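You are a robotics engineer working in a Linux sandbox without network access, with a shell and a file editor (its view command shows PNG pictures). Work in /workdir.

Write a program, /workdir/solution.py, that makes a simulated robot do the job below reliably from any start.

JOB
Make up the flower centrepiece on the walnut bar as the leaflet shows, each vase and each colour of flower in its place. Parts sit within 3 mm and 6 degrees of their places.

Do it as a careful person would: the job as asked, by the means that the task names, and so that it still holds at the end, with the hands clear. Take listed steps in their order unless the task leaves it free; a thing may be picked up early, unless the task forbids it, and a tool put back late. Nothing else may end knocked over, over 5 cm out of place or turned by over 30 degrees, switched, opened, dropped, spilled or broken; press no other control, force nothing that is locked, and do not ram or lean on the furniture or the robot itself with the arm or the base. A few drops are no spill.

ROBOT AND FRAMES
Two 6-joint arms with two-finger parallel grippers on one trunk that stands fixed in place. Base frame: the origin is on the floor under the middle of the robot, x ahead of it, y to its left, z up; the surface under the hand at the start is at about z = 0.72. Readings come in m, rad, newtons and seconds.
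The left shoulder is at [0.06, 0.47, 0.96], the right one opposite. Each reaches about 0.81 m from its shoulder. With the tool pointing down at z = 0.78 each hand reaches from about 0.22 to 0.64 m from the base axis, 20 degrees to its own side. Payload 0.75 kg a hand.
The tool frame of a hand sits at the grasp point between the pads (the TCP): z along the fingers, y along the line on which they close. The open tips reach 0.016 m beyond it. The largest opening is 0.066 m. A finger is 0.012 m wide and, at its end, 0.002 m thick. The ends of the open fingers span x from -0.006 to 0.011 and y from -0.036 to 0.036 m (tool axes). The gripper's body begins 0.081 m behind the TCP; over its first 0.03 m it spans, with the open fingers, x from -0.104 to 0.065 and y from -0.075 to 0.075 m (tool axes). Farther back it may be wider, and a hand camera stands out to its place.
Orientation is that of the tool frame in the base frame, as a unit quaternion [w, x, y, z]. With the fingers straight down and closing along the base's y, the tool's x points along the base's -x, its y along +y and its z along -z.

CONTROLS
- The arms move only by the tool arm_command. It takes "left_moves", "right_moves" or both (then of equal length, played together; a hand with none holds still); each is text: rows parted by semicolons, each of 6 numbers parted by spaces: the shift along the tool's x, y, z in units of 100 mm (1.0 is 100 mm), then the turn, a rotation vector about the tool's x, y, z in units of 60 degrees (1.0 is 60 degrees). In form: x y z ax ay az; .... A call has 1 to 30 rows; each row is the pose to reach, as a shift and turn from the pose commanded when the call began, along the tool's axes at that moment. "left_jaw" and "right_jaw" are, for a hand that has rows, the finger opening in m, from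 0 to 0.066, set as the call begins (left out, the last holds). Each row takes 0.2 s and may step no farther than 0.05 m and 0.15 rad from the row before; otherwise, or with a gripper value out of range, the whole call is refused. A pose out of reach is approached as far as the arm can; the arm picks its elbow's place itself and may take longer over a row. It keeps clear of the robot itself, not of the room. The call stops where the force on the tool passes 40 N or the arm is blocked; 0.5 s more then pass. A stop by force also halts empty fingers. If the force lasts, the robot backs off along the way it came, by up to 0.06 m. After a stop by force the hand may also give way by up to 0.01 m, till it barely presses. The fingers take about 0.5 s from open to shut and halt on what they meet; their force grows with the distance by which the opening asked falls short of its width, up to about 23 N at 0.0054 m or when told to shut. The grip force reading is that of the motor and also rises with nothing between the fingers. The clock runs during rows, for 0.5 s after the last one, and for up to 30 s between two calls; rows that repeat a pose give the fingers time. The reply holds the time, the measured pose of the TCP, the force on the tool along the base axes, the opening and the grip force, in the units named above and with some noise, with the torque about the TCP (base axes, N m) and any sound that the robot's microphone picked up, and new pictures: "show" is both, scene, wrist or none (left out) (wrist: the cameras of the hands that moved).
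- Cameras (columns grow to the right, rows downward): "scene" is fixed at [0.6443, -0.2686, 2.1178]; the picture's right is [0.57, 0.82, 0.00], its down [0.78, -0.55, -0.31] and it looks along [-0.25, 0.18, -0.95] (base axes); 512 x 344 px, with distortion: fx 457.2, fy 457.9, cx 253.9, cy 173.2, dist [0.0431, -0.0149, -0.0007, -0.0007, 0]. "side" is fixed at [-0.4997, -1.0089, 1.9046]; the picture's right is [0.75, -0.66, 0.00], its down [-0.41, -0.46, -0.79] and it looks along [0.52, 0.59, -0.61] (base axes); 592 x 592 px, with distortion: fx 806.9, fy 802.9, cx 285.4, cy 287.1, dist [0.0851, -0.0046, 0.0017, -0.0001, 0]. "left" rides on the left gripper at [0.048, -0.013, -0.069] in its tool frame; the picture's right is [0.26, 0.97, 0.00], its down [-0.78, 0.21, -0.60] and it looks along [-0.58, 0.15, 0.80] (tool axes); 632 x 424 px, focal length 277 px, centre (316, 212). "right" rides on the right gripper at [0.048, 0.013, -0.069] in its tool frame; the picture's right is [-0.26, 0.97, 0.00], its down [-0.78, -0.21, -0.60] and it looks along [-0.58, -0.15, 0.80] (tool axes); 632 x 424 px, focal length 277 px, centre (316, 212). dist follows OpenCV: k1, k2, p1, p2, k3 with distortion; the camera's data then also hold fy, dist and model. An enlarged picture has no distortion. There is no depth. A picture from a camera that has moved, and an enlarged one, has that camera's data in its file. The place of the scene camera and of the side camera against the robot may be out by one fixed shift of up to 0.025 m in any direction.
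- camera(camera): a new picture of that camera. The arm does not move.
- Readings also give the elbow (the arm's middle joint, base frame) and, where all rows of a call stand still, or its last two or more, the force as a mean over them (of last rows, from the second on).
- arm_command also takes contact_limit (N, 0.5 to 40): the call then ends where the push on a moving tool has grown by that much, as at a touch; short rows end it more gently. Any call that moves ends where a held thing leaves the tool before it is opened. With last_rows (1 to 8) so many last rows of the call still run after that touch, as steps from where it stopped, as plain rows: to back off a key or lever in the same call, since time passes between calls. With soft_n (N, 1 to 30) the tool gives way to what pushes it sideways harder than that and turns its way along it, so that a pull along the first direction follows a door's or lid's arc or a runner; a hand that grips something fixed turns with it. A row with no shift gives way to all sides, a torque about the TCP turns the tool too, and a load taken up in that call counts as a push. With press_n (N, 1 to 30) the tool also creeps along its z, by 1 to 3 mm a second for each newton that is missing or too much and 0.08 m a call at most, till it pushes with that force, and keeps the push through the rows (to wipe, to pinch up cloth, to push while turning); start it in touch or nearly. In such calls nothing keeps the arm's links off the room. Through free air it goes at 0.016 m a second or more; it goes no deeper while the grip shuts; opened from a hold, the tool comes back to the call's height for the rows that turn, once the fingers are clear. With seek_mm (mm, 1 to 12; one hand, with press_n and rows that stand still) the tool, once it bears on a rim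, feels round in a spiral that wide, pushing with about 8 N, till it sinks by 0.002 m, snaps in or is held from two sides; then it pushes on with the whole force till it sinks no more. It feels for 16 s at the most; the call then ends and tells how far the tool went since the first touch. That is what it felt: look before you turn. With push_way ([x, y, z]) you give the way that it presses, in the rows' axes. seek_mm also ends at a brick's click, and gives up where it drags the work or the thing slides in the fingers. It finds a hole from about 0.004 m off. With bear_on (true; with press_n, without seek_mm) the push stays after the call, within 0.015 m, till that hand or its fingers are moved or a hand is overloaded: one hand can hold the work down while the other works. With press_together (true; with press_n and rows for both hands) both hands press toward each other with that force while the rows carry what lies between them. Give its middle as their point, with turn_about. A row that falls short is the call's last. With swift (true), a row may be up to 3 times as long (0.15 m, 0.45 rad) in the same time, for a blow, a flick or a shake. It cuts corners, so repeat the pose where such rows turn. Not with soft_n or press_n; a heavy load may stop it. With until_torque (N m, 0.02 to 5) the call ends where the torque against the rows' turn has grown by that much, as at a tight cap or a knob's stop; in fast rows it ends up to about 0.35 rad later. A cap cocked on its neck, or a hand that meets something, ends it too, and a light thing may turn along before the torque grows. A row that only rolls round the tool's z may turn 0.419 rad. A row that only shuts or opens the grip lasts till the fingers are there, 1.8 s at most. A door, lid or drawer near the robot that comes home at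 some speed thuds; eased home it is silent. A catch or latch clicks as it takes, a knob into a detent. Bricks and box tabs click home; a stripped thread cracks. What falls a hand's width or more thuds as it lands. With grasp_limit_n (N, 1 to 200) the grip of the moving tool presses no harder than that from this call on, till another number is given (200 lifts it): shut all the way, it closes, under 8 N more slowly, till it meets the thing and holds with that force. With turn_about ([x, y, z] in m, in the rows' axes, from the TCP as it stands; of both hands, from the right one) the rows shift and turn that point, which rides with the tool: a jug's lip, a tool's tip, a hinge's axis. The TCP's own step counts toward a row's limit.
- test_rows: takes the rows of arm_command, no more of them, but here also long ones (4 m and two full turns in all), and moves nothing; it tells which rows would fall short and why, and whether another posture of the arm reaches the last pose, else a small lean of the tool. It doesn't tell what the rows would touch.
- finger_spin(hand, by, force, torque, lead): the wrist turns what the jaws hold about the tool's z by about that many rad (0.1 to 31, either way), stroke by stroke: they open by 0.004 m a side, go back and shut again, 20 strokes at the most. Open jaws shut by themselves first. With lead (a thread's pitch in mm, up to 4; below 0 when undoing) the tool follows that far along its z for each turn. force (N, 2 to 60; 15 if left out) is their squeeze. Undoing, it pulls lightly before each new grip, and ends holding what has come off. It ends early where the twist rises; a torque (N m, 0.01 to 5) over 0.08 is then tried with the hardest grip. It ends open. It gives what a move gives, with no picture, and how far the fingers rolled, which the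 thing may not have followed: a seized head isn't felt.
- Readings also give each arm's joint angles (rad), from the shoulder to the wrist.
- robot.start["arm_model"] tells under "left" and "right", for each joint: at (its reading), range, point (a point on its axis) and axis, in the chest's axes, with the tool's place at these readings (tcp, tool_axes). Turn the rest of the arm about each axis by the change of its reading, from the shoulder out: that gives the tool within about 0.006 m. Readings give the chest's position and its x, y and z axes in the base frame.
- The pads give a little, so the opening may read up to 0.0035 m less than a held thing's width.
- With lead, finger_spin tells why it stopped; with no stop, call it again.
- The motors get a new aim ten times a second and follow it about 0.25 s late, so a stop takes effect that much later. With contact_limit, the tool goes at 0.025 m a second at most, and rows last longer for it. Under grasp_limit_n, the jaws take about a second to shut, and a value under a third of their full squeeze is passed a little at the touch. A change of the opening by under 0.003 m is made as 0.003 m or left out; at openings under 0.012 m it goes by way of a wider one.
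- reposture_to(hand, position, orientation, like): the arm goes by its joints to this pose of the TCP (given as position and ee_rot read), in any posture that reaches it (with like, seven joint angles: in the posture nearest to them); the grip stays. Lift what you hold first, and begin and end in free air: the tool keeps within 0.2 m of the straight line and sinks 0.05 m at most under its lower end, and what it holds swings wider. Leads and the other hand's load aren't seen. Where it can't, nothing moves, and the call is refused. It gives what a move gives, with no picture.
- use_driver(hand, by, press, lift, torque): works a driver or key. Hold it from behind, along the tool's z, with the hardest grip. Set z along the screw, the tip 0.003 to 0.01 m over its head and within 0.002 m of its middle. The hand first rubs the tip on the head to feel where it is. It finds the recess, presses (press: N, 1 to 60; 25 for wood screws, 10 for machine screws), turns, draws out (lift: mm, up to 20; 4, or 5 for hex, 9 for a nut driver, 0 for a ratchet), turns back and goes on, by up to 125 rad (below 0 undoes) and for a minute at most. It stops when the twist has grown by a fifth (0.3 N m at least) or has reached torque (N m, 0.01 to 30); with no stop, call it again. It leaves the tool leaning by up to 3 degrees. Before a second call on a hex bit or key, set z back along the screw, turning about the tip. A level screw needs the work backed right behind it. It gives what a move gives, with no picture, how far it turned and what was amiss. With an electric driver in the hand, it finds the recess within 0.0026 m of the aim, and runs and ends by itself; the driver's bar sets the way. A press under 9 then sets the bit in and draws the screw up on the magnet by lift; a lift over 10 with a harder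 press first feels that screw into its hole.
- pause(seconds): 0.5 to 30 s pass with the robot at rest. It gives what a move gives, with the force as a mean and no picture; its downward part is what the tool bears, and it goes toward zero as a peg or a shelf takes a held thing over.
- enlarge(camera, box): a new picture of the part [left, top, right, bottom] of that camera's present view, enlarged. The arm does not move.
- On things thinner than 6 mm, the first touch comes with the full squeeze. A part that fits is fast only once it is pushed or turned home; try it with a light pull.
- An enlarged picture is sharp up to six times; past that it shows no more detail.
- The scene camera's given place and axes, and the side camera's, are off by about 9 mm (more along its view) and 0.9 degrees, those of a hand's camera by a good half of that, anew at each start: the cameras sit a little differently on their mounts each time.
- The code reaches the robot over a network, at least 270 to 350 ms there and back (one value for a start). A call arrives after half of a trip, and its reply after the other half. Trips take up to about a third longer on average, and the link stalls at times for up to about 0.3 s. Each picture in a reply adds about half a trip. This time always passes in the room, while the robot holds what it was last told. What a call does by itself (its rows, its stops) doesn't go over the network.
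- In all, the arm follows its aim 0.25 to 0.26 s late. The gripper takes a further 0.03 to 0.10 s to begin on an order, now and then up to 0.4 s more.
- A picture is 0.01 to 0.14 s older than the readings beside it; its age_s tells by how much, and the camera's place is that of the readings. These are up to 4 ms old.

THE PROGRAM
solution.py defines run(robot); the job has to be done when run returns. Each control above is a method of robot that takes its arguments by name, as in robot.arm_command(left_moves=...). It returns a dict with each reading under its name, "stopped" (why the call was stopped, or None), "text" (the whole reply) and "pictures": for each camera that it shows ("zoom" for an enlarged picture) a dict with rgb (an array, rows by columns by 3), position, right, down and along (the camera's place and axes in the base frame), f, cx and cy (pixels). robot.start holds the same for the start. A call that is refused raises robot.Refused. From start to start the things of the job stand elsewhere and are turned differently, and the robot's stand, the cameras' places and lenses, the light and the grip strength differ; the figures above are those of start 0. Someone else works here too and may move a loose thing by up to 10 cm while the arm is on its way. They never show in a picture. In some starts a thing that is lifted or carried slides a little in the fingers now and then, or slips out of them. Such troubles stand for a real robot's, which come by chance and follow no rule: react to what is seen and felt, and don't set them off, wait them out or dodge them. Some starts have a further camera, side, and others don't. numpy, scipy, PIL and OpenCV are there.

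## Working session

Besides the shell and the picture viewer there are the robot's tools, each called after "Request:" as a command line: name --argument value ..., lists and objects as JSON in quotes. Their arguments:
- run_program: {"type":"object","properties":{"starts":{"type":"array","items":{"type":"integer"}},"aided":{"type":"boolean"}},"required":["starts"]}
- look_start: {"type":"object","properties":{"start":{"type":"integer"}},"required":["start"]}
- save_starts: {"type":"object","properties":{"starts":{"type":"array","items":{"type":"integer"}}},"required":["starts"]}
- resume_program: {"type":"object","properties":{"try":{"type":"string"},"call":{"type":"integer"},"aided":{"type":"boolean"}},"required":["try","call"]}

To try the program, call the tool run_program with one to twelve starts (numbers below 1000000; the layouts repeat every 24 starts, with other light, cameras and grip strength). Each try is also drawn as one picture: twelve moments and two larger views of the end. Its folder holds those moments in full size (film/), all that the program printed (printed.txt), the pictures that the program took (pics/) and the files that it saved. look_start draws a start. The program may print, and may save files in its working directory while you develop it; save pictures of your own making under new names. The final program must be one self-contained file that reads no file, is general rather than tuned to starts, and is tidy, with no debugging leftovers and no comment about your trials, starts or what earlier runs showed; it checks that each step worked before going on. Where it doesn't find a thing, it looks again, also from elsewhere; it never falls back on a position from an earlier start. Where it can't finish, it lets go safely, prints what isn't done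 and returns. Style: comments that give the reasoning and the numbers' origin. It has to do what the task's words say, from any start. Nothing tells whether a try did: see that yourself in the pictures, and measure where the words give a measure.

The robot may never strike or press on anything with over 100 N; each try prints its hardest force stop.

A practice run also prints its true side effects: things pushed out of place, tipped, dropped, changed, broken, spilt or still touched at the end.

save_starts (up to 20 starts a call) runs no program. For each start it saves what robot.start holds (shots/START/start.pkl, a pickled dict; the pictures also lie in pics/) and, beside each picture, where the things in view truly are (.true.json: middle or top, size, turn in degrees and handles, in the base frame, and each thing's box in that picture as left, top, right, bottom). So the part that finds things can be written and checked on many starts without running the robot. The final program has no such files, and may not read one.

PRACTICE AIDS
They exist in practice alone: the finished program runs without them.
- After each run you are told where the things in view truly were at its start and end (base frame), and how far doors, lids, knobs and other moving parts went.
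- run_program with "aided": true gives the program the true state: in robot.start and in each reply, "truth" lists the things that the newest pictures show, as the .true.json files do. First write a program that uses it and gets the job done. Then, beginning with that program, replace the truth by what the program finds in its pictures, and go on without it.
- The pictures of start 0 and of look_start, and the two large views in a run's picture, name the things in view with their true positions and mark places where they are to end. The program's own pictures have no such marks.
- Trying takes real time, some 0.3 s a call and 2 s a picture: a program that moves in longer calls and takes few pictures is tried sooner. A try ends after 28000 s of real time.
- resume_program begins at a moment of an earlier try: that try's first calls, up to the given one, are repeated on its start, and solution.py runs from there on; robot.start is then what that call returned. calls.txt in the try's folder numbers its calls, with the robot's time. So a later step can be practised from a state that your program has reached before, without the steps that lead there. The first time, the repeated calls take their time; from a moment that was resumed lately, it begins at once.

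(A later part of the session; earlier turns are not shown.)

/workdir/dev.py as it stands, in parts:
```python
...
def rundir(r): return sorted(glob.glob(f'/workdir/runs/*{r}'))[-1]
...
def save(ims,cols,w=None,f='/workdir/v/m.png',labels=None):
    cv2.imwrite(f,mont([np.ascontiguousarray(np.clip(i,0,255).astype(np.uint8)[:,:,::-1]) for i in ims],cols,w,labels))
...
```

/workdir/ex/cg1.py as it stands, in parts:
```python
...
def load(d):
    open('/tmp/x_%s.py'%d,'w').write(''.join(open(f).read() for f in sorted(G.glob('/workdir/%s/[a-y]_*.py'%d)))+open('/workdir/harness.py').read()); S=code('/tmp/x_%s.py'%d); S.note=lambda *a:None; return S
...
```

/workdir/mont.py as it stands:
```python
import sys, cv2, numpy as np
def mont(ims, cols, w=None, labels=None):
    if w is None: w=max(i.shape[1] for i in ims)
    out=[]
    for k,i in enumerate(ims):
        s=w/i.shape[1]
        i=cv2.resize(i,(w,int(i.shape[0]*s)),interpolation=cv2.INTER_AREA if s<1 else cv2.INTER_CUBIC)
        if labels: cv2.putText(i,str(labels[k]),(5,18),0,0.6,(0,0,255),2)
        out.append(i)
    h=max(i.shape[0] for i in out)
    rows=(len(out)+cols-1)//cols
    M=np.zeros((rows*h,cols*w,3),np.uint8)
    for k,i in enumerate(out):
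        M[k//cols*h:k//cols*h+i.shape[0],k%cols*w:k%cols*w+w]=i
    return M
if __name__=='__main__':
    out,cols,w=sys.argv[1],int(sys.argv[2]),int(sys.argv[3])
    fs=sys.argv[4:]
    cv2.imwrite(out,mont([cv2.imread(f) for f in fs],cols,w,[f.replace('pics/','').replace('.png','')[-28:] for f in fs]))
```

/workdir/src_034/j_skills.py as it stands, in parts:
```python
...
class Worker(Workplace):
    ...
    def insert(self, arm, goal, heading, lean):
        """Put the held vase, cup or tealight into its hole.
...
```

Request:
run_program --starts '[128,129,130,131,132,133,134,135,136,137]' --aided false

```text
start 128: the program ran to its end; ended at 2646 s after 1123 calls; force stops 0; side effects: none; picture: runs/034_start128/film.png
truly, at the start (base frame, m): walnut bar middle [0.488, -0.03, 0.735], turned -102.0 degrees; short bud vase middle [0.463, 0.37, 0.757], turned -74.0 degrees; chrysanthemum middle [0.43, -0.302, 0.795], turned -86.0 degrees; tall bud vase middle [0.584, 0.334, 0.772], turned -65.0 degrees; chrysanthemum middle [0.491, -0.356, 0.795], turned -86.0 degrees; short bud vase middle [0.447, 0.309, 0.757], turned -80.0 degrees; chrysanthemum middle [0.373, -0.305, 0.795], turned -86.0 degrees; tall bud vase middle [0.379, 0.208, 0.772], turned -127.0 degrees; chrysanthemum middle [0.377, -0.363, 0.795], turned -86.0 degrees; short bud vase middle [0.45, 0.262, 0.757], turned -112.0 degrees; chrysanthemum middle [0.548, -0.353, 0.795], turned -86.0 degrees; tall bud vase middle [0.548, 0.205, 0.772], turned -97.0 degrees; chrysanthemum middle [0.544, -0.295, 0.795], turned -86.0 degrees; short bud vase middle [0.462, 0.203, 0.757], turned -103.0 degrees; chrysanthemum middle [0.434, -0.36, 0.795], turned -86.0 degrees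; candle cup middle [0.301, 0.007, 0.737], turned -119.0 degrees
truly, at the end (base frame, m): walnut bar middle [0.488, -0.03, 0.735], turned -102.0 degrees; short bud vase middle [0.483, -0.187, 0.769], turned 30.0 degrees; chrysanthemum middle [0.478, -0.189, 0.811], turned -164.0 degrees; tall bud vase middle [0.515, -0.036, 0.784], turned -19.0 degrees; chrysanthemum middle [0.542, 0.065, 0.841], turned -4.0 degrees; short bud vase middle [0.504, -0.086, 0.769], turned -161.0 degrees; chrysanthemum middle [0.5, -0.084, 0.811], turned -35.0 degrees; tall bud vase middle [0.538, 0.066, 0.784], turned -77.0 degrees; chrysanthemum middle [0.52, -0.035, 0.841], turned -134.0 degrees; short bud vase middle [0.527, 0.015, 0.769], turned 168.0 degrees; chrysanthemum middle [0.523, 0.016, 0.811], turned -46.0 degrees; tall bud vase middle [0.493, -0.138, 0.784], turned 74.0 degrees; chrysanthemum middle [0.497, -0.14, 0.841], turned -36.0 degrees; short bud vase middle [0.55, 0.117, 0.769], turned 144.0 degrees; chrysanthemum middle [0.546, 0.12, 0.811], turned -64.0 degrees; candle cup middle [0.486, 0.078, 0.749], turned -17.0 degrees
The centrepiece is made up.

start 129: the program ran to its end; ended at 3103 s after 1392 calls; force stops 0; side effects: none; picture: runs/034_start129/film.png
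truly, at the start (base frame, m): walnut bar middle [0.55, 0.026, 0.735], turned -88.0 degrees; short bud vase middle [0.505, 0.413, 0.757], turned -77.0 degrees; chrysanthemum middle [0.536, -0.291, 0.795], turned -86.0 degrees; tall bud vase middle [0.556, 0.435, 0.772], turned -118.0 degrees; chrysanthemum middle [0.597, -0.345, 0.795], turned -86.0 degrees; short bud vase middle [0.413, 0.326, 0.757], turned -92.0 degrees; chrysanthemum middle [0.479, -0.295, 0.795], turned -86.0 degrees; tall bud vase middle [0.443, 0.24, 0.772], turned -67.0 degrees; chrysanthemum middle [0.483, -0.353, 0.795], turned -86.0 degrees; short bud vase middle [0.563, 0.316, 0.757], turned -97.0 degrees; chrysanthemum middle [0.654, -0.342, 0.795], turned -86.0 degrees; tall bud vase middle [0.612, 0.252, 0.772], turned -106.0 degrees; chrysanthemum middle [0.65, -0.284, 0.795], turned -86.0 degrees; short bud vase middle [0.548, 0.258, 0.757], turned -61.0 degrees; chrysanthemum middle [0.54, -0.349, 0.795], turned -86.0 degrees; candle cup middle [0.415, 0.075, 0.737], turned -92.0 degrees
truly, at the end (base frame, m): walnut bar middle [0.55, 0.026, 0.735], turned -88.0 degrees; short bud vase middle [0.576, 0.08, 0.769], turned -1.0 degrees; chrysanthemum middle [0.579, -0.13, 0.811], turned -58.0 degrees; tall bud vase middle [0.578, 0.027, 0.784], turned -64.0 degrees; chrysanthemum middle [0.579, 0.131, 0.841], turned 11.0 degrees; short bud vase middle [0.584, -0.129, 0.769], turned -65.0 degrees; chrysanthemum middle [0.572, 0.08, 0.811], turned 174.0 degrees; tall bud vase middle [0.574, 0.132, 0.784], turned -28.0 degrees; chrysanthemum middle [0.582, 0.03, 0.841], turned -114.0 degrees; short bud vase middle [0.58, -0.025, 0.769], turned 154.0 degrees; chrysanthemum middle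 [0.575, -0.023, 0.811], turned -50.0 degrees; tall bud vase middle [0.582, -0.076, 0.784], turned 172.0 degrees; chrysanthemum middle [0.586, -0.075, 0.841], turned -38.0 degrees; short bud vase middle [0.572, 0.184, 0.769], turned -144.0 degrees; chrysanthemum middle [0.568, 0.186, 0.811], turned -2.0 degrees; candle cup middle [0.529, -0.078, 0.749], turned -108.0 degrees
The centrepiece is made up.

start 130: the program ran to its end; ended at 3239 s after 1395 calls; force stops 0; side effects: none; picture: runs/034_start130/film.png
truly, at the start (base frame, m): walnut bar middle [0.474, -0.015, 0.735], turned -100.0 degrees; short bud vase middle [0.467, 0.325, 0.757], turned -89.0 degrees; chrysanthemum middle [0.449, -0.331, 0.795], turned -98.0 degrees; tall bud vase middle [0.593, 0.363, 0.772], turned -84.0 degrees; chrysanthemum middle [0.497, -0.397, 0.795], turned -98.0 degrees; short bud vase middle [0.512, 0.232, 0.757], turned -73.0 degrees; chrysanthemum middle [0.392, -0.324, 0.795], turned -98.0 degrees; tall bud vase middle [0.382, 0.282, 0.772], turned -106.0 degrees; chrysanthemum middle [0.384, -0.381, 0.795], turned -98.0 degrees; short bud vase middle [0.551, 0.317, 0.757], turned -117.0 degrees; chrysanthemum middle [0.554, -0.405, 0.795], turned -98.0 degrees; tall bud vase middle [0.438, 0.263, 0.772], turned -110.0 degrees; chrysanthemum middle [0.562, -0.347, 0.795], turned -98.0 degrees; short bud vase middle [0.411, 0.209, 0.757], turned -89.0 degrees; chrysanthemum middle [0.441, -0.389, 0.795], turned -98.0 degrees; candle cup middle [0.272, -0.006, 0.737], turned -69.0 degrees
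truly, at the end (base frame, m): walnut bar middle [0.474, -0.015, 0.735], turned -100.0 degrees; short bud vase middle [0.528, 0.134, 0.769], turned 171.0 degrees; chrysanthemum middle [0.523, 0.136, 0.811], turned 121.0 degrees; tall bud vase middle [0.483, -0.123, 0.784], turned -146.0 degrees; chrysanthemum middle [0.522, 0.081, 0.841], turned -21.0 degrees; short bud vase middle [0.475, -0.174, 0.769], turned -75.0 degrees; chrysanthemum middle [0.487, -0.069, 0.811], turned -34.0 degrees; tall bud vase middle [0.519, 0.083, 0.784], turned -153.0 degrees; chrysanthemum middle [0.487, -0.123, 0.841], turned -153.0 degrees; short bud vase middle [0.492, -0.071, 0.769], turned -61.0 degrees; chrysanthemum middle [0.506, 0.032, 0.811], turned -46.0 degrees; tall bud vase middle [0.5, -0.02, 0.784], turned 165.0 degrees; chrysanthemum middle [0.505, -0.019, 0.841], turned -26.0 degrees; short bud vase middle [0.51, 0.031, 0.769], turned -9.0 degrees; chrysanthemum middle [0.47, -0.174, 0.811], turned -162.0 degrees; candle cup middle [0.466, 0.091, 0.749], turned 56.0 degrees
The centrepiece is made up.

start 131: the program ran to its end; ended at 2794 s after 1184 calls; force stops 0; side effects: none; picture: runs/034_start131/film.png
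truly, at the start (base frame, m): walnut bar middle [0.481, -0.033, 0.735], turned -100.0 degrees; short bud vase middle [0.532, 0.351, 0.757], turned -103.0 degrees; chrysanthemum middle [0.368, -0.295, 0.795], turned -96.0 degrees; tall bud vase middle [0.607, 0.341, 0.772], turned -115.0 degrees; chrysanthemum middle [0.419, -0.358, 0.795], turned -96.0 degrees; short bud vase middle [0.399, 0.383, 0.757], turned -76.0 degrees; chrysanthemum middle [0.312, -0.289, 0.795], turned -96.0 degrees; tall bud vase middle [0.38, 0.252, 0.772], turned -58.0 degrees; chrysanthemum middle [0.306, -0.347, 0.795], turned -96.0 degrees; short bud vase middle [0.511, 0.302, 0.757], turned -56.0 degrees; chrysanthemum middle [0.476, -0.364, 0.795], turned -96.0 degrees; tall bud vase middle [0.497, 0.225, 0.772], turned -54.0 degrees; chrysanthemum middle [0.482, -0.306, 0.795], turned -96.0 degrees; short bud vase middle [0.56, 0.244, 0.757], turned -120.0 degrees; chrysanthemum middle [0.363, -0.353, 0.795], turned -96.0 degrees; candle cup middle [0.299, 0.031, 0.737], turned -114.0 degrees
truly, at the end (base frame, m): walnut bar middle [0.481, -0.033, 0.735], turned -100.0 degrees; short bud vase middle [0.536, 0.116, 0.769], turned -102.0 degrees; chrysanthemum middle [0.532, 0.118, 0.811], turned 120.0 degrees; tall bud vase middle [0.509, -0.037, 0.784], turned -82.0 degrees; chrysanthemum middle [0.531, 0.064, 0.841], turned -31.0 degrees; short bud vase middle [0.48, -0.192, 0.769], turned -164.0 degrees; chrysanthemum middle [0.495, -0.087, 0.811], turned 112.0 degrees; tall bud vase middle [0.489, -0.141, 0.784], turned -127.0 degrees; chrysanthemum middle [0.494, -0.142, 0.841], turned -158.0 degrees; short bud vase middle [0.499, -0.089, 0.769], turned 173.0 degrees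; chrysanthemum middle [0.513, 0.015, 0.811], turned -88.0 degrees; tall bud vase middle [0.527, 0.065, 0.784], turned -28.0 degrees; chrysanthemum middle [0.514, -0.037, 0.841], turned -28.0 degrees; short bud vase middle [0.518, 0.014, 0.769], turned -157.0 degrees; chrysanthemum middle [0.475, -0.193, 0.811], turned -176.0 degrees; candle cup middle [0.456, -0.027, 0.749], turned 159.0 degrees
The centrepiece is made up.

start 132: the program ran to its end; ended at 2868 s after 1201 calls; force stops 0; side effects: none; picture: runs/034_start132/film.png
truly, at the start (base frame, m): walnut bar middle [0.502, -0.041, 0.735], turned -98.0 degrees; short bud vase middle [0.448, 0.365, 0.757], turned -94.0 degrees; chrysanthemum middle [0.32, -0.316, 0.795], turned -82.0 degrees; tall bud vase middle [0.402, 0.277, 0.772], turned -72.0 degrees; chrysanthemum middle [0.385, -0.366, 0.795], turned -82.0 degrees; short bud vase middle [0.336, 0.366, 0.757], turned -90.0 degrees; chrysanthemum middle [0.264, -0.324, 0.795], turned -82.0 degrees; tall bud vase middle [0.459, 0.267, 0.772], turned -73.0 degrees; chrysanthemum middle [0.272, -0.382, 0.795], turned -82.0 degrees; short bud vase middle [0.57, 0.239, 0.757], turned -108.0 degrees; chrysanthemum middle [0.441, -0.357, 0.795], turned -82.0 degrees; tall bud vase middle [0.513, 0.221, 0.772], turned -85.0 degrees; chrysanthemum middle [0.433, -0.3, 0.795], turned -82.0 degrees; short bud vase middle [0.414, 0.204, 0.757], turned -109.0 degrees; chrysanthemum middle [0.328, -0.374, 0.795], turned -82.0 degrees; candle cup middle [0.285, 0.032, 0.737], turned -119.0 degrees
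truly, at the end (base frame, m): walnut bar middle [0.503, -0.041, 0.735], turned -98.0 degrees; short bud vase middle [0.551, 0.11, 0.769], turned 144.0 degrees; chrysanthemum middle [0.546, 0.112, 0.811], turned 136.0 degrees; tall bud vase middle [0.544, 0.058, 0.784], turned -173.0 degrees; chrysanthemum middle [0.548, 0.056, 0.841], turned -34.0 degrees; short bud vase middle [0.523, -0.097, 0.769], turned -45.0 degrees; chrysanthemum middle [0.532, 0.008, 0.811], turned 146.0 degrees; tall bud vase middle [0.53, -0.044, 0.784], turned 14.0 degrees; chrysanthemum middle [0.52, -0.149, 0.841], turned -154.0 degrees; short bud vase middle [0.509, -0.2, 0.769], turned 85.0 degrees; chrysanthemum middle [0.519, -0.095, 0.811], turned -26.0 degrees; tall bud vase middle [0.516, -0.149, 0.784], turned 163.0 degrees; chrysanthemum middle [0.534, -0.044, 0.841], turned -21.0 degrees; short bud vase middle [0.537, 0.007, 0.769], turned -8.0 degrees; chrysanthemum middle [0.504, -0.2, 0.811], turned 170.0 degrees; candle cup middle [0.492, 0.065, 0.749], turned -25.0 degrees
The centrepiece is made up.

start 133: the program ran to its end; ended at 3142 s after 1310 calls; force stops 0; side effects: none; picture: runs/034_start133/film.png
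truly, at the start (base frame, m): walnut bar middle [0.48, -0.052, 0.735], turned -101.0 degrees; short bud vase middle [0.499, 0.363, 0.757], turned -68.0 degrees; chrysanthemum middle [0.366, -0.32, 0.795], turned -87.0 degrees; tall bud vase middle [0.379, 0.276, 0.772], turned -129.0 degrees; chrysanthemum middle [0.426, -0.374, 0.795], turned -87.0 degrees; short bud vase middle [0.326, 0.37, 0.757], turned -117.0 degrees; chrysanthemum middle [0.309, -0.323, 0.795], turned -87.0 degrees; tall bud vase middle [0.381, 0.223, 0.772], turned -128.0 degrees; chrysanthemum middle [0.312, -0.381, 0.795], turned -87.0 degrees; short bud vase middle [0.435, 0.324, 0.757], turned -106.0 degrees; chrysanthemum middle [0.483, -0.371, 0.795], turned -87.0 degrees; tall bud vase middle [0.539, 0.235, 0.772], turned -119.0 degrees; chrysanthemum middle [0.479, -0.313, 0.795], turned -87.0 degrees; short bud vase middle [0.435, 0.218, 0.757], turned -70.0 degrees; chrysanthemum middle [0.369, -0.377, 0.795], turned -87.0 degrees; candle cup middle [0.309, 0.035, 0.737], turned -88.0 degrees
truly, at the end (base frame, m): walnut bar middle [0.48, -0.052, 0.735], turned -101.0 degrees; short bud vase middle [0.478, -0.211, 0.769], turned 49.0 degrees; chrysanthemum middle [0.532, 0.099, 0.811], turned 133.0 degrees; tall bud vase middle [0.527, 0.045, 0.784], turned -90.0 degrees; chrysanthemum middle [0.492, -0.16, 0.841], turned -83.0 degrees; short bud vase middle [0.517, -0.006, 0.769], turned -8.0 degrees; chrysanthemum middle [0.513, -0.005, 0.811], turned -22.0 degrees; tall bud vase middle [0.507, -0.057, 0.784], turned 152.0 degrees; chrysanthemum middle [0.512, -0.058, 0.841], turned -141.0 degrees; short bud vase middle [0.537, 0.096, 0.769], turned 142.0 degrees;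 chrysanthemum middle [0.493, -0.107, 0.811], turned 170.0 degrees; tall bud vase middle [0.487, -0.16, 0.784], turned -33.0 degrees; chrysanthemum middle [0.531, 0.043, 0.841], turned 1.0 degrees; short bud vase middle [0.497, -0.109, 0.769], turned 36.0 degrees; chrysanthemum middle [0.473, -0.212, 0.811], turned -166.0 degrees; candle cup middle [0.435, -0.149, 0.749], turned -138.0 degrees
The centrepiece is made up.

start 134: the program ran to its end; ended at 3069 s after 1337 calls; force stops 0; side effects: none; picture: runs/034_start134/film.png
truly, at the start (base frame, m): walnut bar middle [0.484, -0.026, 0.735], turned -101.0 degrees; short bud vase middle [0.43, 0.377, 0.757], turned -78.0 degrees; chrysanthemum middle [0.331, -0.302, 0.795], turned -93.0 degrees; tall bud vase middle [0.524, 0.364, 0.772], turned -127.0 degrees; chrysanthemum middle [0.385, -0.363, 0.795], turned -93.0 degrees; short bud vase middle [0.376, 0.284, 0.757], turned -112.0 degrees; chrysanthemum middle [0.274, -0.299, 0.795], turned -93.0 degrees; tall bud vase middle [0.434, 0.264, 0.772], turned -87.0 degrees; chrysanthemum middle [0.271, -0.357, 0.795], turned -93.0 degrees; short bud vase middle [0.571, 0.288, 0.757], turned -67.0 degrees; chrysanthemum middle [0.442, -0.366, 0.795], turned -93.0 degrees; tall bud vase middle [0.535, 0.24, 0.772], turned -82.0 degrees; chrysanthemum middle [0.445, -0.308, 0.795], turned -93.0 degrees; short bud vase middle [0.38, 0.237, 0.757], turned -89.0 degrees; chrysanthemum middle [0.328, -0.36, 0.795], turned -93.0 degrees; candle cup middle [0.313, 0.057, 0.737], turned -84.0 degrees
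truly, at the end (base frame, m): walnut bar middle [0.484, -0.025, 0.735], turned -101.0 degrees; short bud vase middle [0.501, -0.081, 0.769], turned -179.0 degrees; chrysanthemum middle [0.536, 0.126, 0.811], turned 118.0 degrees; tall bud vase middle [0.492, -0.133, 0.784], turned 119.0 degrees; chrysanthemum middle [0.535, 0.071, 0.841], turned -33.0 degrees; short bud vase middle [0.521, 0.021, 0.769], turned 168.0 degrees; chrysanthemum middle [0.497, -0.081, 0.811], turned 114.0 degrees; tall bud vase middle [0.511, -0.03, 0.784], turned -124.0 degrees; chrysanthemum middle [0.496, -0.133, 0.841], turned -153.0 degrees; short bud vase middle [0.482, -0.184, 0.769], turned 132.0 degrees; chrysanthemum middle [0.516, 0.021, 0.811], turned -93.0 degrees; tall bud vase middle [0.53, 0.072, 0.784], turned -146.0 degrees; chrysanthemum middle [0.516, -0.031, 0.841], turned -39.0 degrees; short bud vase middle [0.54, 0.123, 0.769], turned 116.0 degrees; chrysanthemum middle [0.477, -0.183, 0.811], turned -172.0 degrees; candle cup middle [0.439, -0.122, 0.749], turned -126.0 degrees
The centrepiece is made up.

start 135: the program ran to its end; ended at 2890 s after 1111 calls; force stops 0; side effects: centre red1 on the floor; picture: runs/034_start135/film.png
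truly, at the start (base frame, m): walnut bar middle [0.506, 0.02, 0.735], turned -97.0 degrees; short bud vase middle [0.519, 0.371, 0.757], turned -61.0 degrees; chrysanthemum middle [0.473, -0.293, 0.795], turned -94.0 degrees; tall bud vase middle [0.614, 0.386, 0.772], turned -97.0 degrees; chrysanthemum middle [0.526, -0.355, 0.795], turned -94.0 degrees; short bud vase middle [0.463, 0.391, 0.757], turned -69.0 degrees; chrysanthemum middle [0.417, -0.289, 0.795], turned -94.0 degrees; tall bud vase middle [0.516, 0.323, 0.772], turned -102.0 degrees; chrysanthemum middle [0.412, -0.347, 0.795], turned -94.0 degrees; short bud vase middle [0.579, 0.263, 0.757], turned -60.0 degrees; chrysanthemum middle [0.583, -0.359, 0.795], turned -94.0 degrees; tall bud vase middle [0.467, 0.315, 0.772], turned -100.0 degrees; chrysanthemum middle [0.587, -0.301, 0.795], turned -94.0 degrees; short bud vase middle [0.472, 0.255, 0.757], turned -94.0 degrees; chrysanthemum middle [0.469, -0.351, 0.795], turned -94.0 degrees; candle cup middle [0.373, 0.098, 0.737], turned -100.0 degrees
truly, at the end (base frame, m): walnut bar middle [0.506, 0.02, 0.735], turned -97.0 degrees; short bud vase middle [0.527, -0.035, 0.769], turned -126.0 degrees; chrysanthemum middle [0.473, -0.293, 0.795], turned -94.0 degrees; tall bud vase middle [0.52, -0.087, 0.784], turned -125.0 degrees; chrysanthemum middle [-0.021, 0.371, 0.012], turned 33.0 degrees; short bud vase middle [0.54, 0.069, 0.769], turned -154.0 degrees; chrysanthemum middle [0.416, -0.289, 0.795], turned -94.0 degrees; tall bud vase middle [0.546, 0.121, 0.784], turned -30.0 degrees; chrysanthemum middle [0.551, 0.121, 0.841], turned -16.0 degrees; short bud vase middle [0.514, -0.138, 0.769], turned -172.0 degrees; chrysanthemum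 middle [0.583, -0.359, 0.795], turned -94.0 degrees; tall bud vase middle [0.533, 0.017, 0.784], turned -60.0 degrees; chrysanthemum middle [0.538, 0.018, 0.841], turned -21.0 degrees; short bud vase middle [0.552, 0.172, 0.769], turned -98.0 degrees; chrysanthemum middle [0.469, -0.351, 0.795], turned -94.0 degrees; candle cup middle [0.468, -0.08, 0.749], turned -148.0 degrees
Given up: no flower is to be seen
Not done: the red flower at socket 6.
Not done: the yellow flower at socket 1.
Not done: the yellow flower at socket 7.
Not done: the white flower at socket 3.
Not done: the white flower at socket 5.

start 136: the program ran to its end; ended at 2950 s after 1268 calls; force stops 0; side effects: none; picture: runs/034_start136/film.png
truly, at the start (base frame, m): walnut bar middle [0.481, -0.015, 0.735], turned -79.0 degrees; short bud vase middle [0.43, 0.34, 0.757], turned -77.0 degrees; chrysanthemum middle [0.377, -0.338, 0.795], turned -84.0 degrees; tall bud vase middle [0.603, 0.309, 0.772], turned -57.0 degrees; chrysanthemum middle [0.44, -0.39, 0.795], turned -84.0 degrees; short bud vase middle [0.361, 0.336, 0.757], turned -107.0 degrees; chrysanthemum middle [0.321, -0.344, 0.795], turned -84.0 degrees; tall bud vase middle [0.465, 0.266, 0.772], turned -76.0 degrees; chrysanthemum middle [0.327, -0.402, 0.795], turned -84.0 degrees; short bud vase middle [0.49, 0.328, 0.757], turned -70.0 degrees; chrysanthemum middle [0.497, -0.384, 0.795], turned -84.0 degrees; tall bud vase middle [0.418, 0.267, 0.772], turned -92.0 degrees; chrysanthemum middle [0.491, -0.326, 0.795], turned -84.0 degrees; short bud vase middle [0.393, 0.211, 0.757], turned -99.0 degrees; chrysanthemum middle [0.383, -0.396, 0.795], turned -84.0 degrees; candle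 cup middle [0.301, 0.051, 0.737], turned -75.0 degrees
truly, at the end (base frame, m): walnut bar middle [0.481, -0.015, 0.735], turned -79.0 degrees; short bud vase middle [0.498, 0.042, 0.769], turned 40.0 degrees; chrysanthemum middle [0.473, 0.145, 0.811], turned -171.0 degrees; tall bud vase middle [0.529, -0.112, 0.784], turned -167.0 degrees; chrysanthemum middle [0.534, -0.111, 0.841], turned -62.0 degrees; short bud vase middle [0.518, -0.061, 0.769], turned 72.0 degrees; chrysanthemum middle [0.493, 0.041, 0.811], turned 12.0 degrees; tall bud vase middle [0.488, 0.093, 0.784], turned 55.0 degrees; chrysanthemum middle [0.492, 0.094, 0.841], turned -87.0 degrees; short bud vase middle [0.477, 0.143, 0.769], turned -134.0 degrees; chrysanthemum middle [0.514, -0.062, 0.811], turned 8.0 degrees; tall bud vase middle [0.508, -0.009, 0.784], turned -175.0 degrees; chrysanthemum middle [0.512, -0.008, 0.841], turned -12.0 degrees; short bud vase middle [0.539, -0.163, 0.769], turned -103.0 degrees; chrysanthemum middle [0.536, -0.167, 0.811], turned -8.0 degrees; candle cup middle [0.436, 0.081, 0.749], turned -8.0 degrees
The centrepiece is made up.

start 137: the program ran to its end; ended at 2938 s after 1278 calls; force stops 0; side effects: none; picture: runs/034_start137/film.png
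truly, at the start (base frame, m): walnut bar middle [0.509, -0.049, 0.735], turned -86.0 degrees; short bud vase middle [0.372, 0.226, 0.757], turned -91.0 degrees; chrysanthemum middle [0.451, -0.335, 0.795], turned -123.0 degrees; tall bud vase middle [0.533, 0.389, 0.772], turned -87.0 degrees; chrysanthemum middle [0.467, -0.415, 0.795], turned -123.0 degrees; short bud vase middle [0.402, 0.373, 0.757], turned -112.0 degrees; chrysanthemum middle [0.404, -0.304, 0.795], turned -123.0 degrees; tall bud vase middle [0.438, 0.25, 0.772], turned -91.0 degrees; chrysanthemum middle [0.372, -0.352, 0.795], turned -123.0 degrees; short bud vase middle [0.455, 0.3, 0.757], turned -96.0 degrees; chrysanthemum middle [0.515, -0.446, 0.795], turned -123.0 degrees; tall bud vase middle [0.555, 0.233, 0.772], turned -87.0 degrees; chrysanthemum middle [0.547, -0.398, 0.795], turned -123.0 degrees; short bud vase middle [0.491, 0.234, 0.757], turned -75.0 degrees; chrysanthemum middle [0.419, -0.384, 0.795], turned -123.0 degrees; candle cup middle [0.379, 0.0, 0.737], turned -65.0 degrees
truly, at the end (base frame, m): walnut bar middle [0.509, -0.049, 0.735], turned -86.0 degrees; short bud vase middle [0.54, -0.099, 0.769], turned -176.0 degrees; chrysanthemum middle [0.544, -0.205, 0.811], turned 157.0 degrees; tall bud vase middle [0.536, -0.046, 0.784], turned -24.0 degrees; chrysanthemum middle [0.549, -0.15, 0.841], turned -66.0 degrees; short bud vase middle [0.524, 0.109, 0.769], turned -114.0 degrees; chrysanthemum middle [0.536, -0.099, 0.811], turned -56.0 degrees; tall bud vase middle [0.528, 0.058, 0.784], turned -154.0 degrees; chrysanthemum middle [0.531, 0.062, 0.841], turned -68.0 degrees; short bud vase middle [0.532, 0.005, 0.769], turned -5.0 degrees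; chrysanthemum middle [0.527, 0.006, 0.811], turned 162.0 degrees; tall bud vase middle [0.545, -0.151, 0.784], turned -157.0 degrees; chrysanthemum middle [0.54, -0.044, 0.841], turned -7.0 degrees; short bud vase middle [0.548, -0.202, 0.769], turned -77.0 degrees; chrysanthemum middle [0.521, 0.113, 0.811], turned -48.0 degrees; candle cup middle [0.491, -0.154, 0.749], turned -93.0 degrees
The centrepiece is made up.
```

```bash
cd /workdir; ls runs/034_start135 runs/034_start135/film; ls runs/034_start135/pics | wc -l; tail -n 150 runs/034_start135/calls.txt | cut -c1-170 | head -5; cat ex/k3.py; cat ex/rp.py
```

```text
runs/034_start135:
calls.txt
film
film.png
pics
printed.txt
solution.py

runs/034_start135/film:
00_0s.png
01_171s.png
02_586s.png
03_1183s.png
04_1649s.png
05_1941s.png
06_2373s.png
07_2531s.png
08_2667s.png
09_2754s.png
10_2803s.png
11_2890s.png
938
962 2511.2 s arm_command
963 2515.9 s arm_command
964 2517.0 s arm_command
965 2522.6 s arm_command
966 2527.8 s arm_command
import sys; sys.path.insert(0,'/workdir')
from dev import *
r=sys.argv[1]; L=log(r); a,b=int(sys.argv[2]),int(sys.argv[3]); ims=[]; lab=[]; only=sys.argv[4] if len(sys.argv)>4 else ''
for n in range(a,b+1):
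    name,k,rep=L[n]
    if os.environ.get('T'): print(n,name,{x:(len(v.split(';')) if 'moves' in x else v) for x,v in k.items() if x not in('box','like','orientation')},rep.get('left_grip_width'),rep.get('right_grip_width'),rep.get('left_position'),rep.get('right_position'),rep.get('stopped'))
    for c,p in unpack(rep)['pictures'].items():
        if only in c: ims.append(p['rgb']); lab.append('%d %s'%(n,c))
if ims: save(ims,int(os.environ.get('C',3)),int(os.environ.get('W',520)),labels=lab)
import sys,time,resource,faulthandler; sys.path.insert(0,'/workdir')
from dev import *
faulthandler.enable()
r=sys.argv[1]; S=code(rundir(r)+'/solution.py'); L=log(r); print(len(L))
R=Replay(L,S); t=time.time()
S._S['f']=open('/tmp/notes_rp.txt','w')
try: S._run(R)
except Halt:
    import traceback; print(''.join(traceback.format_exc().splitlines(True)[-12:]))
print(R.i,time.time()-t,resource.getrusage(0).ru_maxrss/1e3,'MB')
```

View /workdir/runs/034_start135/film.png

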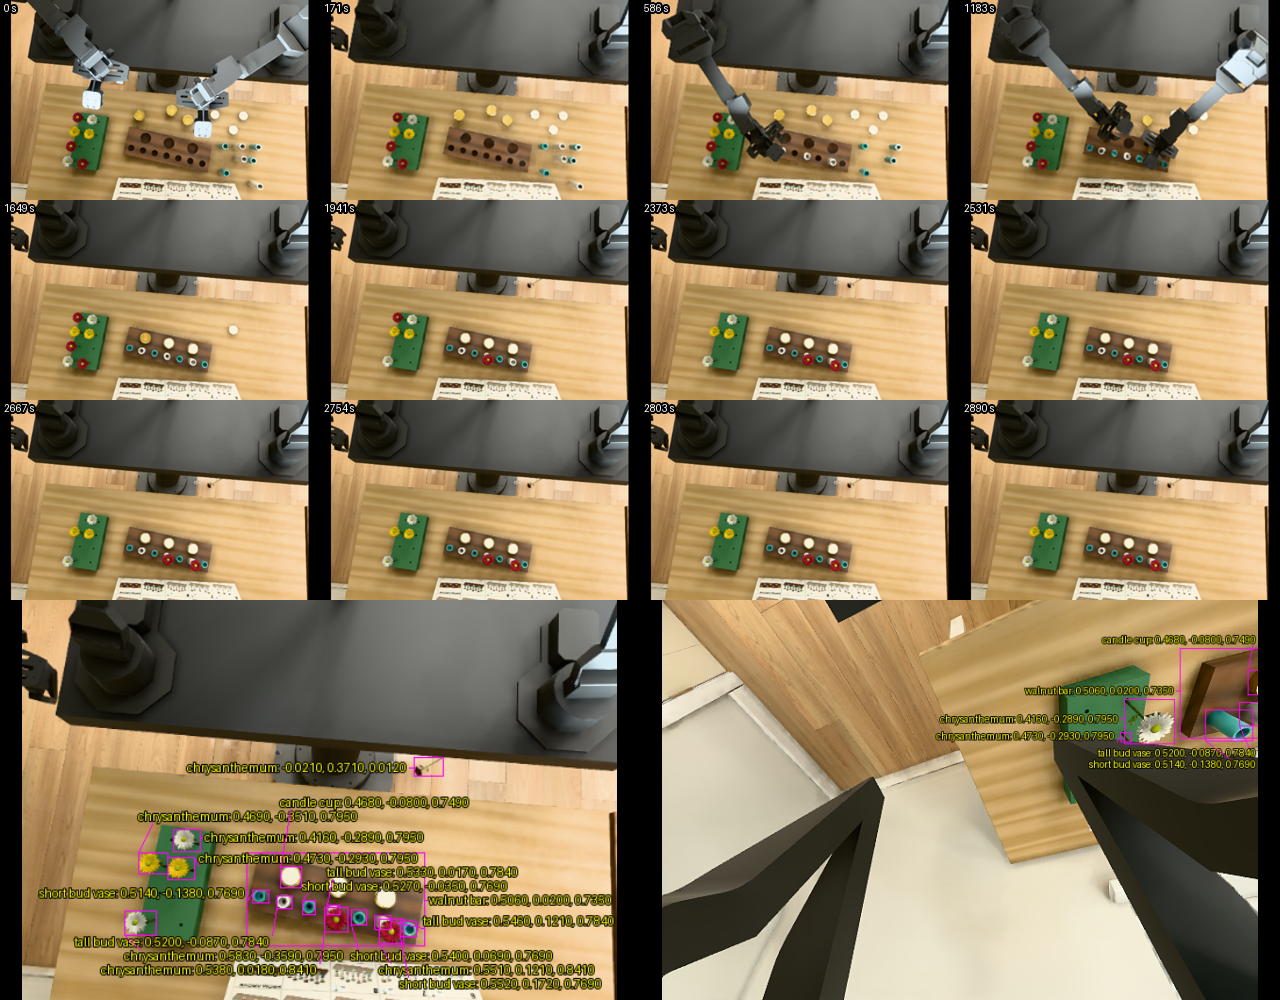

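```bash
cd /workdir && awk '$2>1640 && $2<1945' runs/034_start135/calls.txt | awk '{printf "%s:%s:%s ", $1,$2,substr($4,1,3)}'; echo; ls runs/034_start135/pics | sed -n 1,12p; cat dev.py | head -80
```

```text
671:1646.4:arm 672:1647.7:arm 673:1648.0:enl 674:1649.0:cam 675:1649.7:enl 676:1650.3:enl 677:1660.6:arm 678:1661.7:arm 679:1662.7:arm 680:1667.0:arm 681:1668.1:arm 682:1669.4:arm 683:1670.4:arm 684:1671.5:arm 685:1674.2:arm 686:1676.0:arm 687:1677.7:arm 688:1686.0:arm 689:1687.8:arm 690:1697.4:arm 691:1699.6:arm 692:1700.9:arm 693:1702.1:arm 694:1703.6:pau 695:1704.0:enl 696:1706.6:arm 697:1707.7:arm 698:1709.2:pau 699:1709.5:enl 700:1711.6:arm 701:1712.7:arm 702:1713.8:arm 703:1714.8:arm 704:1716.0:arm 705:1717.0:arm 706:1718.1:arm 707:1719.1:arm 708:1720.2:arm 709:1721.2:arm 710:1722.3:arm 711:1726.4:arm 712:1727.6:arm 713:1728.7:arm 714:1730.2:pau 715:1730.6:enl 716:1733.3:arm 717:1736.2:arm 718:1737.2:arm 719:1738.8:pau 720:1739.1:enl 721:1746.9:arm 722:1747.9:arm 723:1754.8:arm 724:1756.9:arm 725:1757.3:enl 726:1758.3:cam 727:1759.0:enl 728:1767.2:arm 729:1768.2:arm 730:1776.1:arm 731:1778.1:arm 732:1779.2:arm 733:1781.0:arm 734:1783.7:arm 735:1785.5:arm 736:1788.6:arm 737:1796.0:arm 738:1802.8:arm 739:1803.8:arm 740:1805.0:arm 741:1806.6:pau 742:1806.9:enl 743:1810.2:arm 744:1811.3:arm 745:1812.8:pau 746:1813.2:enl 747:1815.6:arm 748:1816.7:arm 749:1817.7:arm 750:1818.8:arm 751:1819.8:arm 752:1820.9:arm 753:1824.5:arm 754:1825.6:arm 755:1827.1:pau 756:1827.5:enl 757:1829.7:arm 758:1830.8:arm 759:1831.9:arm 760:1833.0:arm 761:1834.0:arm 762:1835.1:arm 763:1836.2:arm 764:1837.2:arm 765:1839.1:arm 766:1841.7:arm 767:1842.8:arm 768:1844.4:pau 769:1844.8:enl 770:1853.4:arm 771:1860.2:arm 772:1860.6:enl 773:1861.4:cam 774:1862.1:enl 775:1871.1:arm 776:1872.2:arm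 777:1879.9:arm 778:1883.8:arm 779:1884.8:arm 780:1886.6:arm 781:1887.8:arm 782:1890.5:arm 783:1892.4:arm 784:1895.5:arm 785:1904.0:arm 786:1911.0:arm 787:1912.9:arm 788:1913.9:arm 789:1915.2:arm 790:1916.7:pau 791:1917.0:enl 792:1919.1:arm 793:1925.9:arm 794:1927.8:arm 795:1934.7:arm 796:1937.7:arm 797:1938.1:enl 798:1938.9:cam 799:1939.7:enl 800:1941.3:cam 801:1942.0:enl 802:1942.7:enl 803:1943.3:enl 804:1944.0:enl 
000_left.json
000_left.png
000_right.json
000_right.png
000_scene.json
000_scene.png
000_side.json
000_side.png
003_scene.json
003_scene.png
006_left.json
006_left.png
"""offline helpers: S=code() current sources; log(run); replay(run, upto)"""
import glob,pickle,cv2,numpy as np,types,sys,os
from mont import mont
def code(path=None,extra=None):
    src=open(path).read() if path else ''.join(open(f).read() for f in sorted(glob.glob('/workdir/src/[a-y]_*.py')))+(open(extra).read() if extra else '')+open('/workdir/harness.py').read()
    m=types.ModuleType('sol'); sys.modules['sol']=m; open('/tmp/sol_%d.py'%os.getpid(),'w').write(src); exec(compile(src,'/tmp/sol_%d.py'%os.getpid(),'exec'),m.__dict__); return m
def rundir(r): return sorted(glob.glob(f'/workdir/runs/*{r}'))[-1]
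def log(r):
    out=[]; f=open(rundir(r)+'/log.pkl','rb')
    while True:
        try: out.append(pickle.load(f))
        except Exception: return out
def unpack(r):
    d=dict(r); d['pictures']={c:dict(p,rgb=cv2.imdecode(p['rgb'],1)) for c,p in r.get('pictures',{}).items()}; return d
class Halt(BaseException): pass
class Replay:
    class Refused(Exception): pass
    def __init__(s,L,S,upto=10**9): s.L=L; s.i=0; s.start=unpack(L[0][2]); s.upto=upto; s.S=S
    def __getattr__(s,name):
        def call(**k):
            if s.i>=s.upto or s.i+1>=len(s.L): raise Halt()
            s.i+=1; n,a,r=s.L[s.i]; s.S._S['n']=s.i
            if n!=name: print('DIVERGED at',s.i,n,name); raise Halt()
            if 'refused' in r: raise s.Refused(r['refused'])
            return unpack(r)
        return call
def save(ims,cols,w=None,f='/workdir/v/m.png',labels=None):
    cv2.imwrite(f,mont([np.ascontiguousarray(np.clip(i,0,255).astype(np.uint8)[:,:,::-1]) for i in ims],cols,w,labels))
def draw(sight,x,im=None,k=1):
    view,thing=sight.model(x); im=cv2.resize(view.rgb,None,fx=k,fy=k,interpolation=cv2.INTER_CUBIC) if im is None else im
    px=view.project(thing.outline(view.eye).points); good=np.zeros(len(px),bool); good[np.where(sight.used)[0][abs(sight.misses(x))<1]]=True
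    for p,g in zip(px[sight.shown],good[sight.shown]): cv2.circle(im,tuple(np.round((p+.5)*k-.5).astype(int)),max(1,k//2+(k>3)*int(view.focal[0]>400)),(0,255,0) if g else (255,0,255),-1)
    return im
def snaps(r):
    out=[]; f=open(rundir(r)+'/snaps.pkl','rb')
    while True:
        try: out.append(pickle.load(f))
        except Exception: return out
def restore(S,L,b):
    sys.modules['__main__'].Refused=Replay.Refused
    a=S.unsnap(b,None,lambda n,c:cv2.imdecode(L[n][2]['pictures'][c]['rgb'],1))
    for p in a[0].parts+[x for x in a if isinstance(x,S.Part)]:
        p.radius,p.height,p.mouth,p.chamfer=S.SHAPES[p.kind]; p.__dict__.setdefault('seated',p.place is not None); p.__dict__.setdefault('lost',False); p.__dict__.setdefault('stray',False)
    for x in a:
        for v in (x if isinstance(x,list) else [x]):
            if isinstance(v,S.View): v.smooth=cv2.GaussianBlur(v.rgb.astype(np.float32),(0,0),.7)
    return a
def sub(f,a,b,n=1):
    s=open('/workdir/'+f).read(); assert s.count(a)==n or n==0 and a in s,(f,s.count(a),a); open('/workdir/'+f,'w').write(s.replace(a,b))
def crops(S,part,views,Z,size=(600,460),raw=False):
    sights,x=S._S['last'][:2]; ims=[]
    for i,v in enumerate(views):
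        k=4; im=cv2.resize(v.rgb,None,fx=k,fy=k,interpolation=cv2.INTER_CUBIC)
        if not raw:
            for sg in sights[i::len(views)]: im=draw(sg,x,im,k)
        c=v.project(part.foot+part.axis*(part.height+part.sunk)/2)*k; h=Z*v.scale(part.middle)*k/2; g=size[1]/2/h
        im=cv2.warpAffine(im,np.array([[g,0,size[0]/2-g*c[0]],[0,g,size[1]/2-g*c[1]]]),size,flags=cv2.INTER_AREA)
        ims.append(im[::-1,::-1] if v.axes[2,1]>0 else im)
    return ims
```

```bash
cd /workdir && cat > ex/fp.py <<'E'
"""pictures of a final-build run: fp.py RUN a b"""
import sys,json; sys.path.insert(0,'/workdir')
from dev import *
r=rundir(sys.argv[1]); a,b=int(sys.argv[2]),int(sys.argv[3]); ims=[];lab=[]
for f in sorted(glob.glob(r+'/pics/*.png'),key=lambda f:int(os.path.basename(f).split('_')[0])):
    n=int(os.path.basename(f).split('_')[0])
    if a<=n<=b:
        j=json.load(open(f[:-4]+'.json')); print(os.path.basename(f),np.round(j['position'],3),np.round(j['along'],2))
        ims.append(cv2.imread(f)[:,:,::-1]); lab.append(os.path.basename(f)[:-4])
save(ims,int(os.environ.get('C',3)),int(os.environ.get('W',520)),labels=lab)
E
python3 ex/fp.py 034_start135 772 800; cat runs/034_start135/pics/788_*.json | head -c 900
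```

```text
773_left.png [0.4   0.012 0.865] [ 0.58 -0.76 -0.28]
775_zoom.png [ 0.25  -0.205  0.869] [0.87 0.5  0.01]
780_zoom.png [ 0.514 -0.028  1.812] [-0.17 -0.01 -0.99]
781_scene.png [ 0.514 -0.028  1.812] [-0.17 -0.01 -0.99]
782_zoom.png [ 0.514 -0.028  1.812] [-0.17 -0.01 -0.99]
784_right.png [ 0.515 -0.365  0.953] [ 0.65  0.53 -0.55]
787_right.png [ 0.527 -0.186  0.908] [ 0.43 -0.9  -0.11]
794_left.png [0.5   0.201 0.955] [ 0.25 -0.96 -0.09]
795_right.png [0.445 0.002 0.998] [ 0.97  0.25 -0.03]
797_zoom.png [0.5   0.201 0.955] [ 0.25 -0.96 -0.09]
799_right.png [ 0.441 -0.001  0.98 ] [ 0.97  0.25 -0.03]cat: 'runs/034_start135/pics/788_*.json': No such file or directory
```

View /workdir/v/m.png

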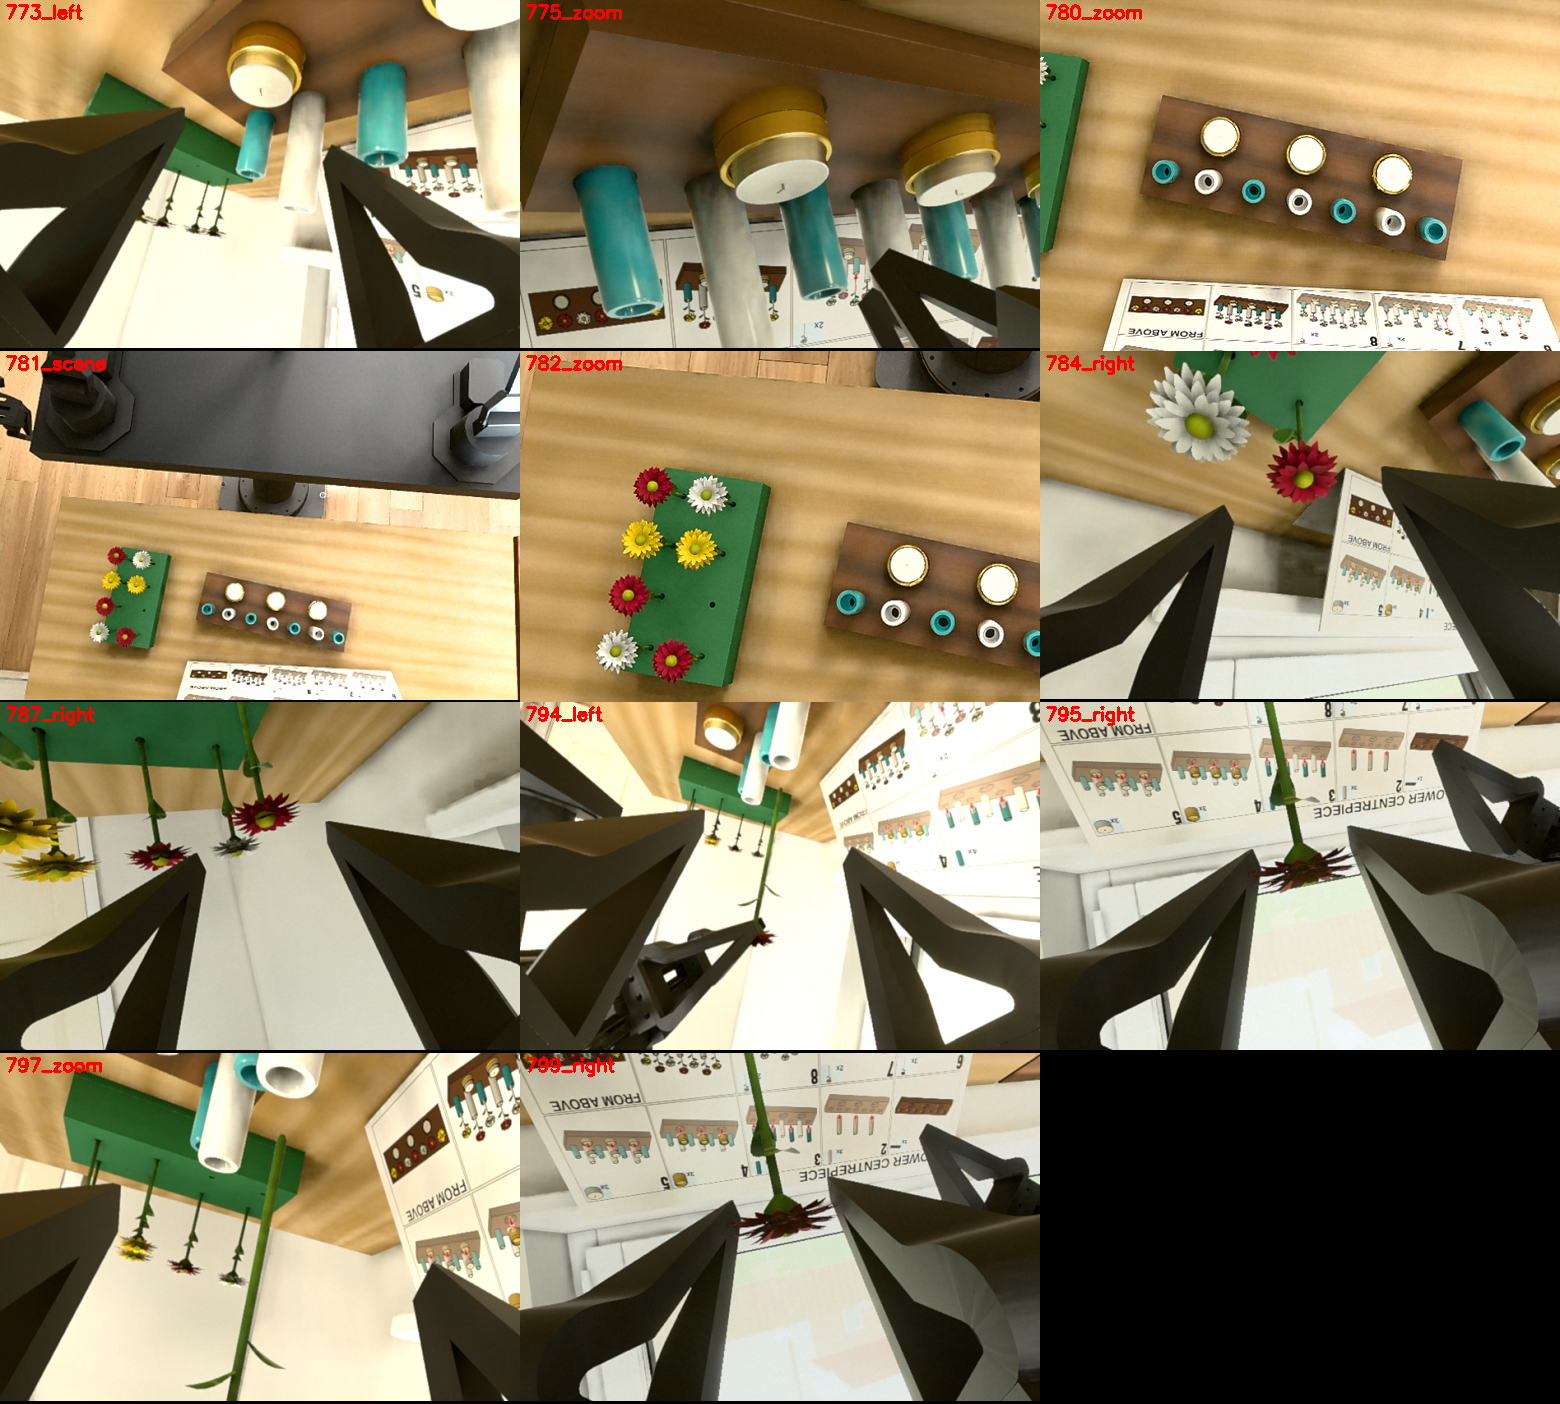

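```bash
cd /workdir && python3 ex/fp.py 034_start135 820 853
```

```text
822_right.png [ 0.407 -0.013  0.949] [ 0.97  0.25 -0.07]
824_zoom.png [0.501 0.198 0.955] [ 0.25 -0.96 -0.09]
828_zoom.png [ 0.514 -0.028  1.812] [-0.17 -0.01 -0.99]
829_scene.png [ 0.514 -0.028  1.812] [-0.17 -0.01 -0.99]
830_zoom.png [ 0.514 -0.028  1.812] [-0.17 -0.01 -0.99]
832_right.png [ 0.423 -0.294  0.986] [ 0.6  -0.41 -0.69]
835_right.png [ 0.487 -0.487  0.791] [0.28 0.95 0.16]
844_left.png [0.36  0.176 0.938] [-0.26 -0.95 -0.17]
845_right.png [ 0.344 -0.073  0.839] [-0.64  0.77  0.11]
847_zoom.png [0.36  0.176 0.938] [-0.26 -0.95 -0.17]
853_zoom.png [ 0.514 -0.028  1.812] [-0.17 -0.01 -0.99]
```

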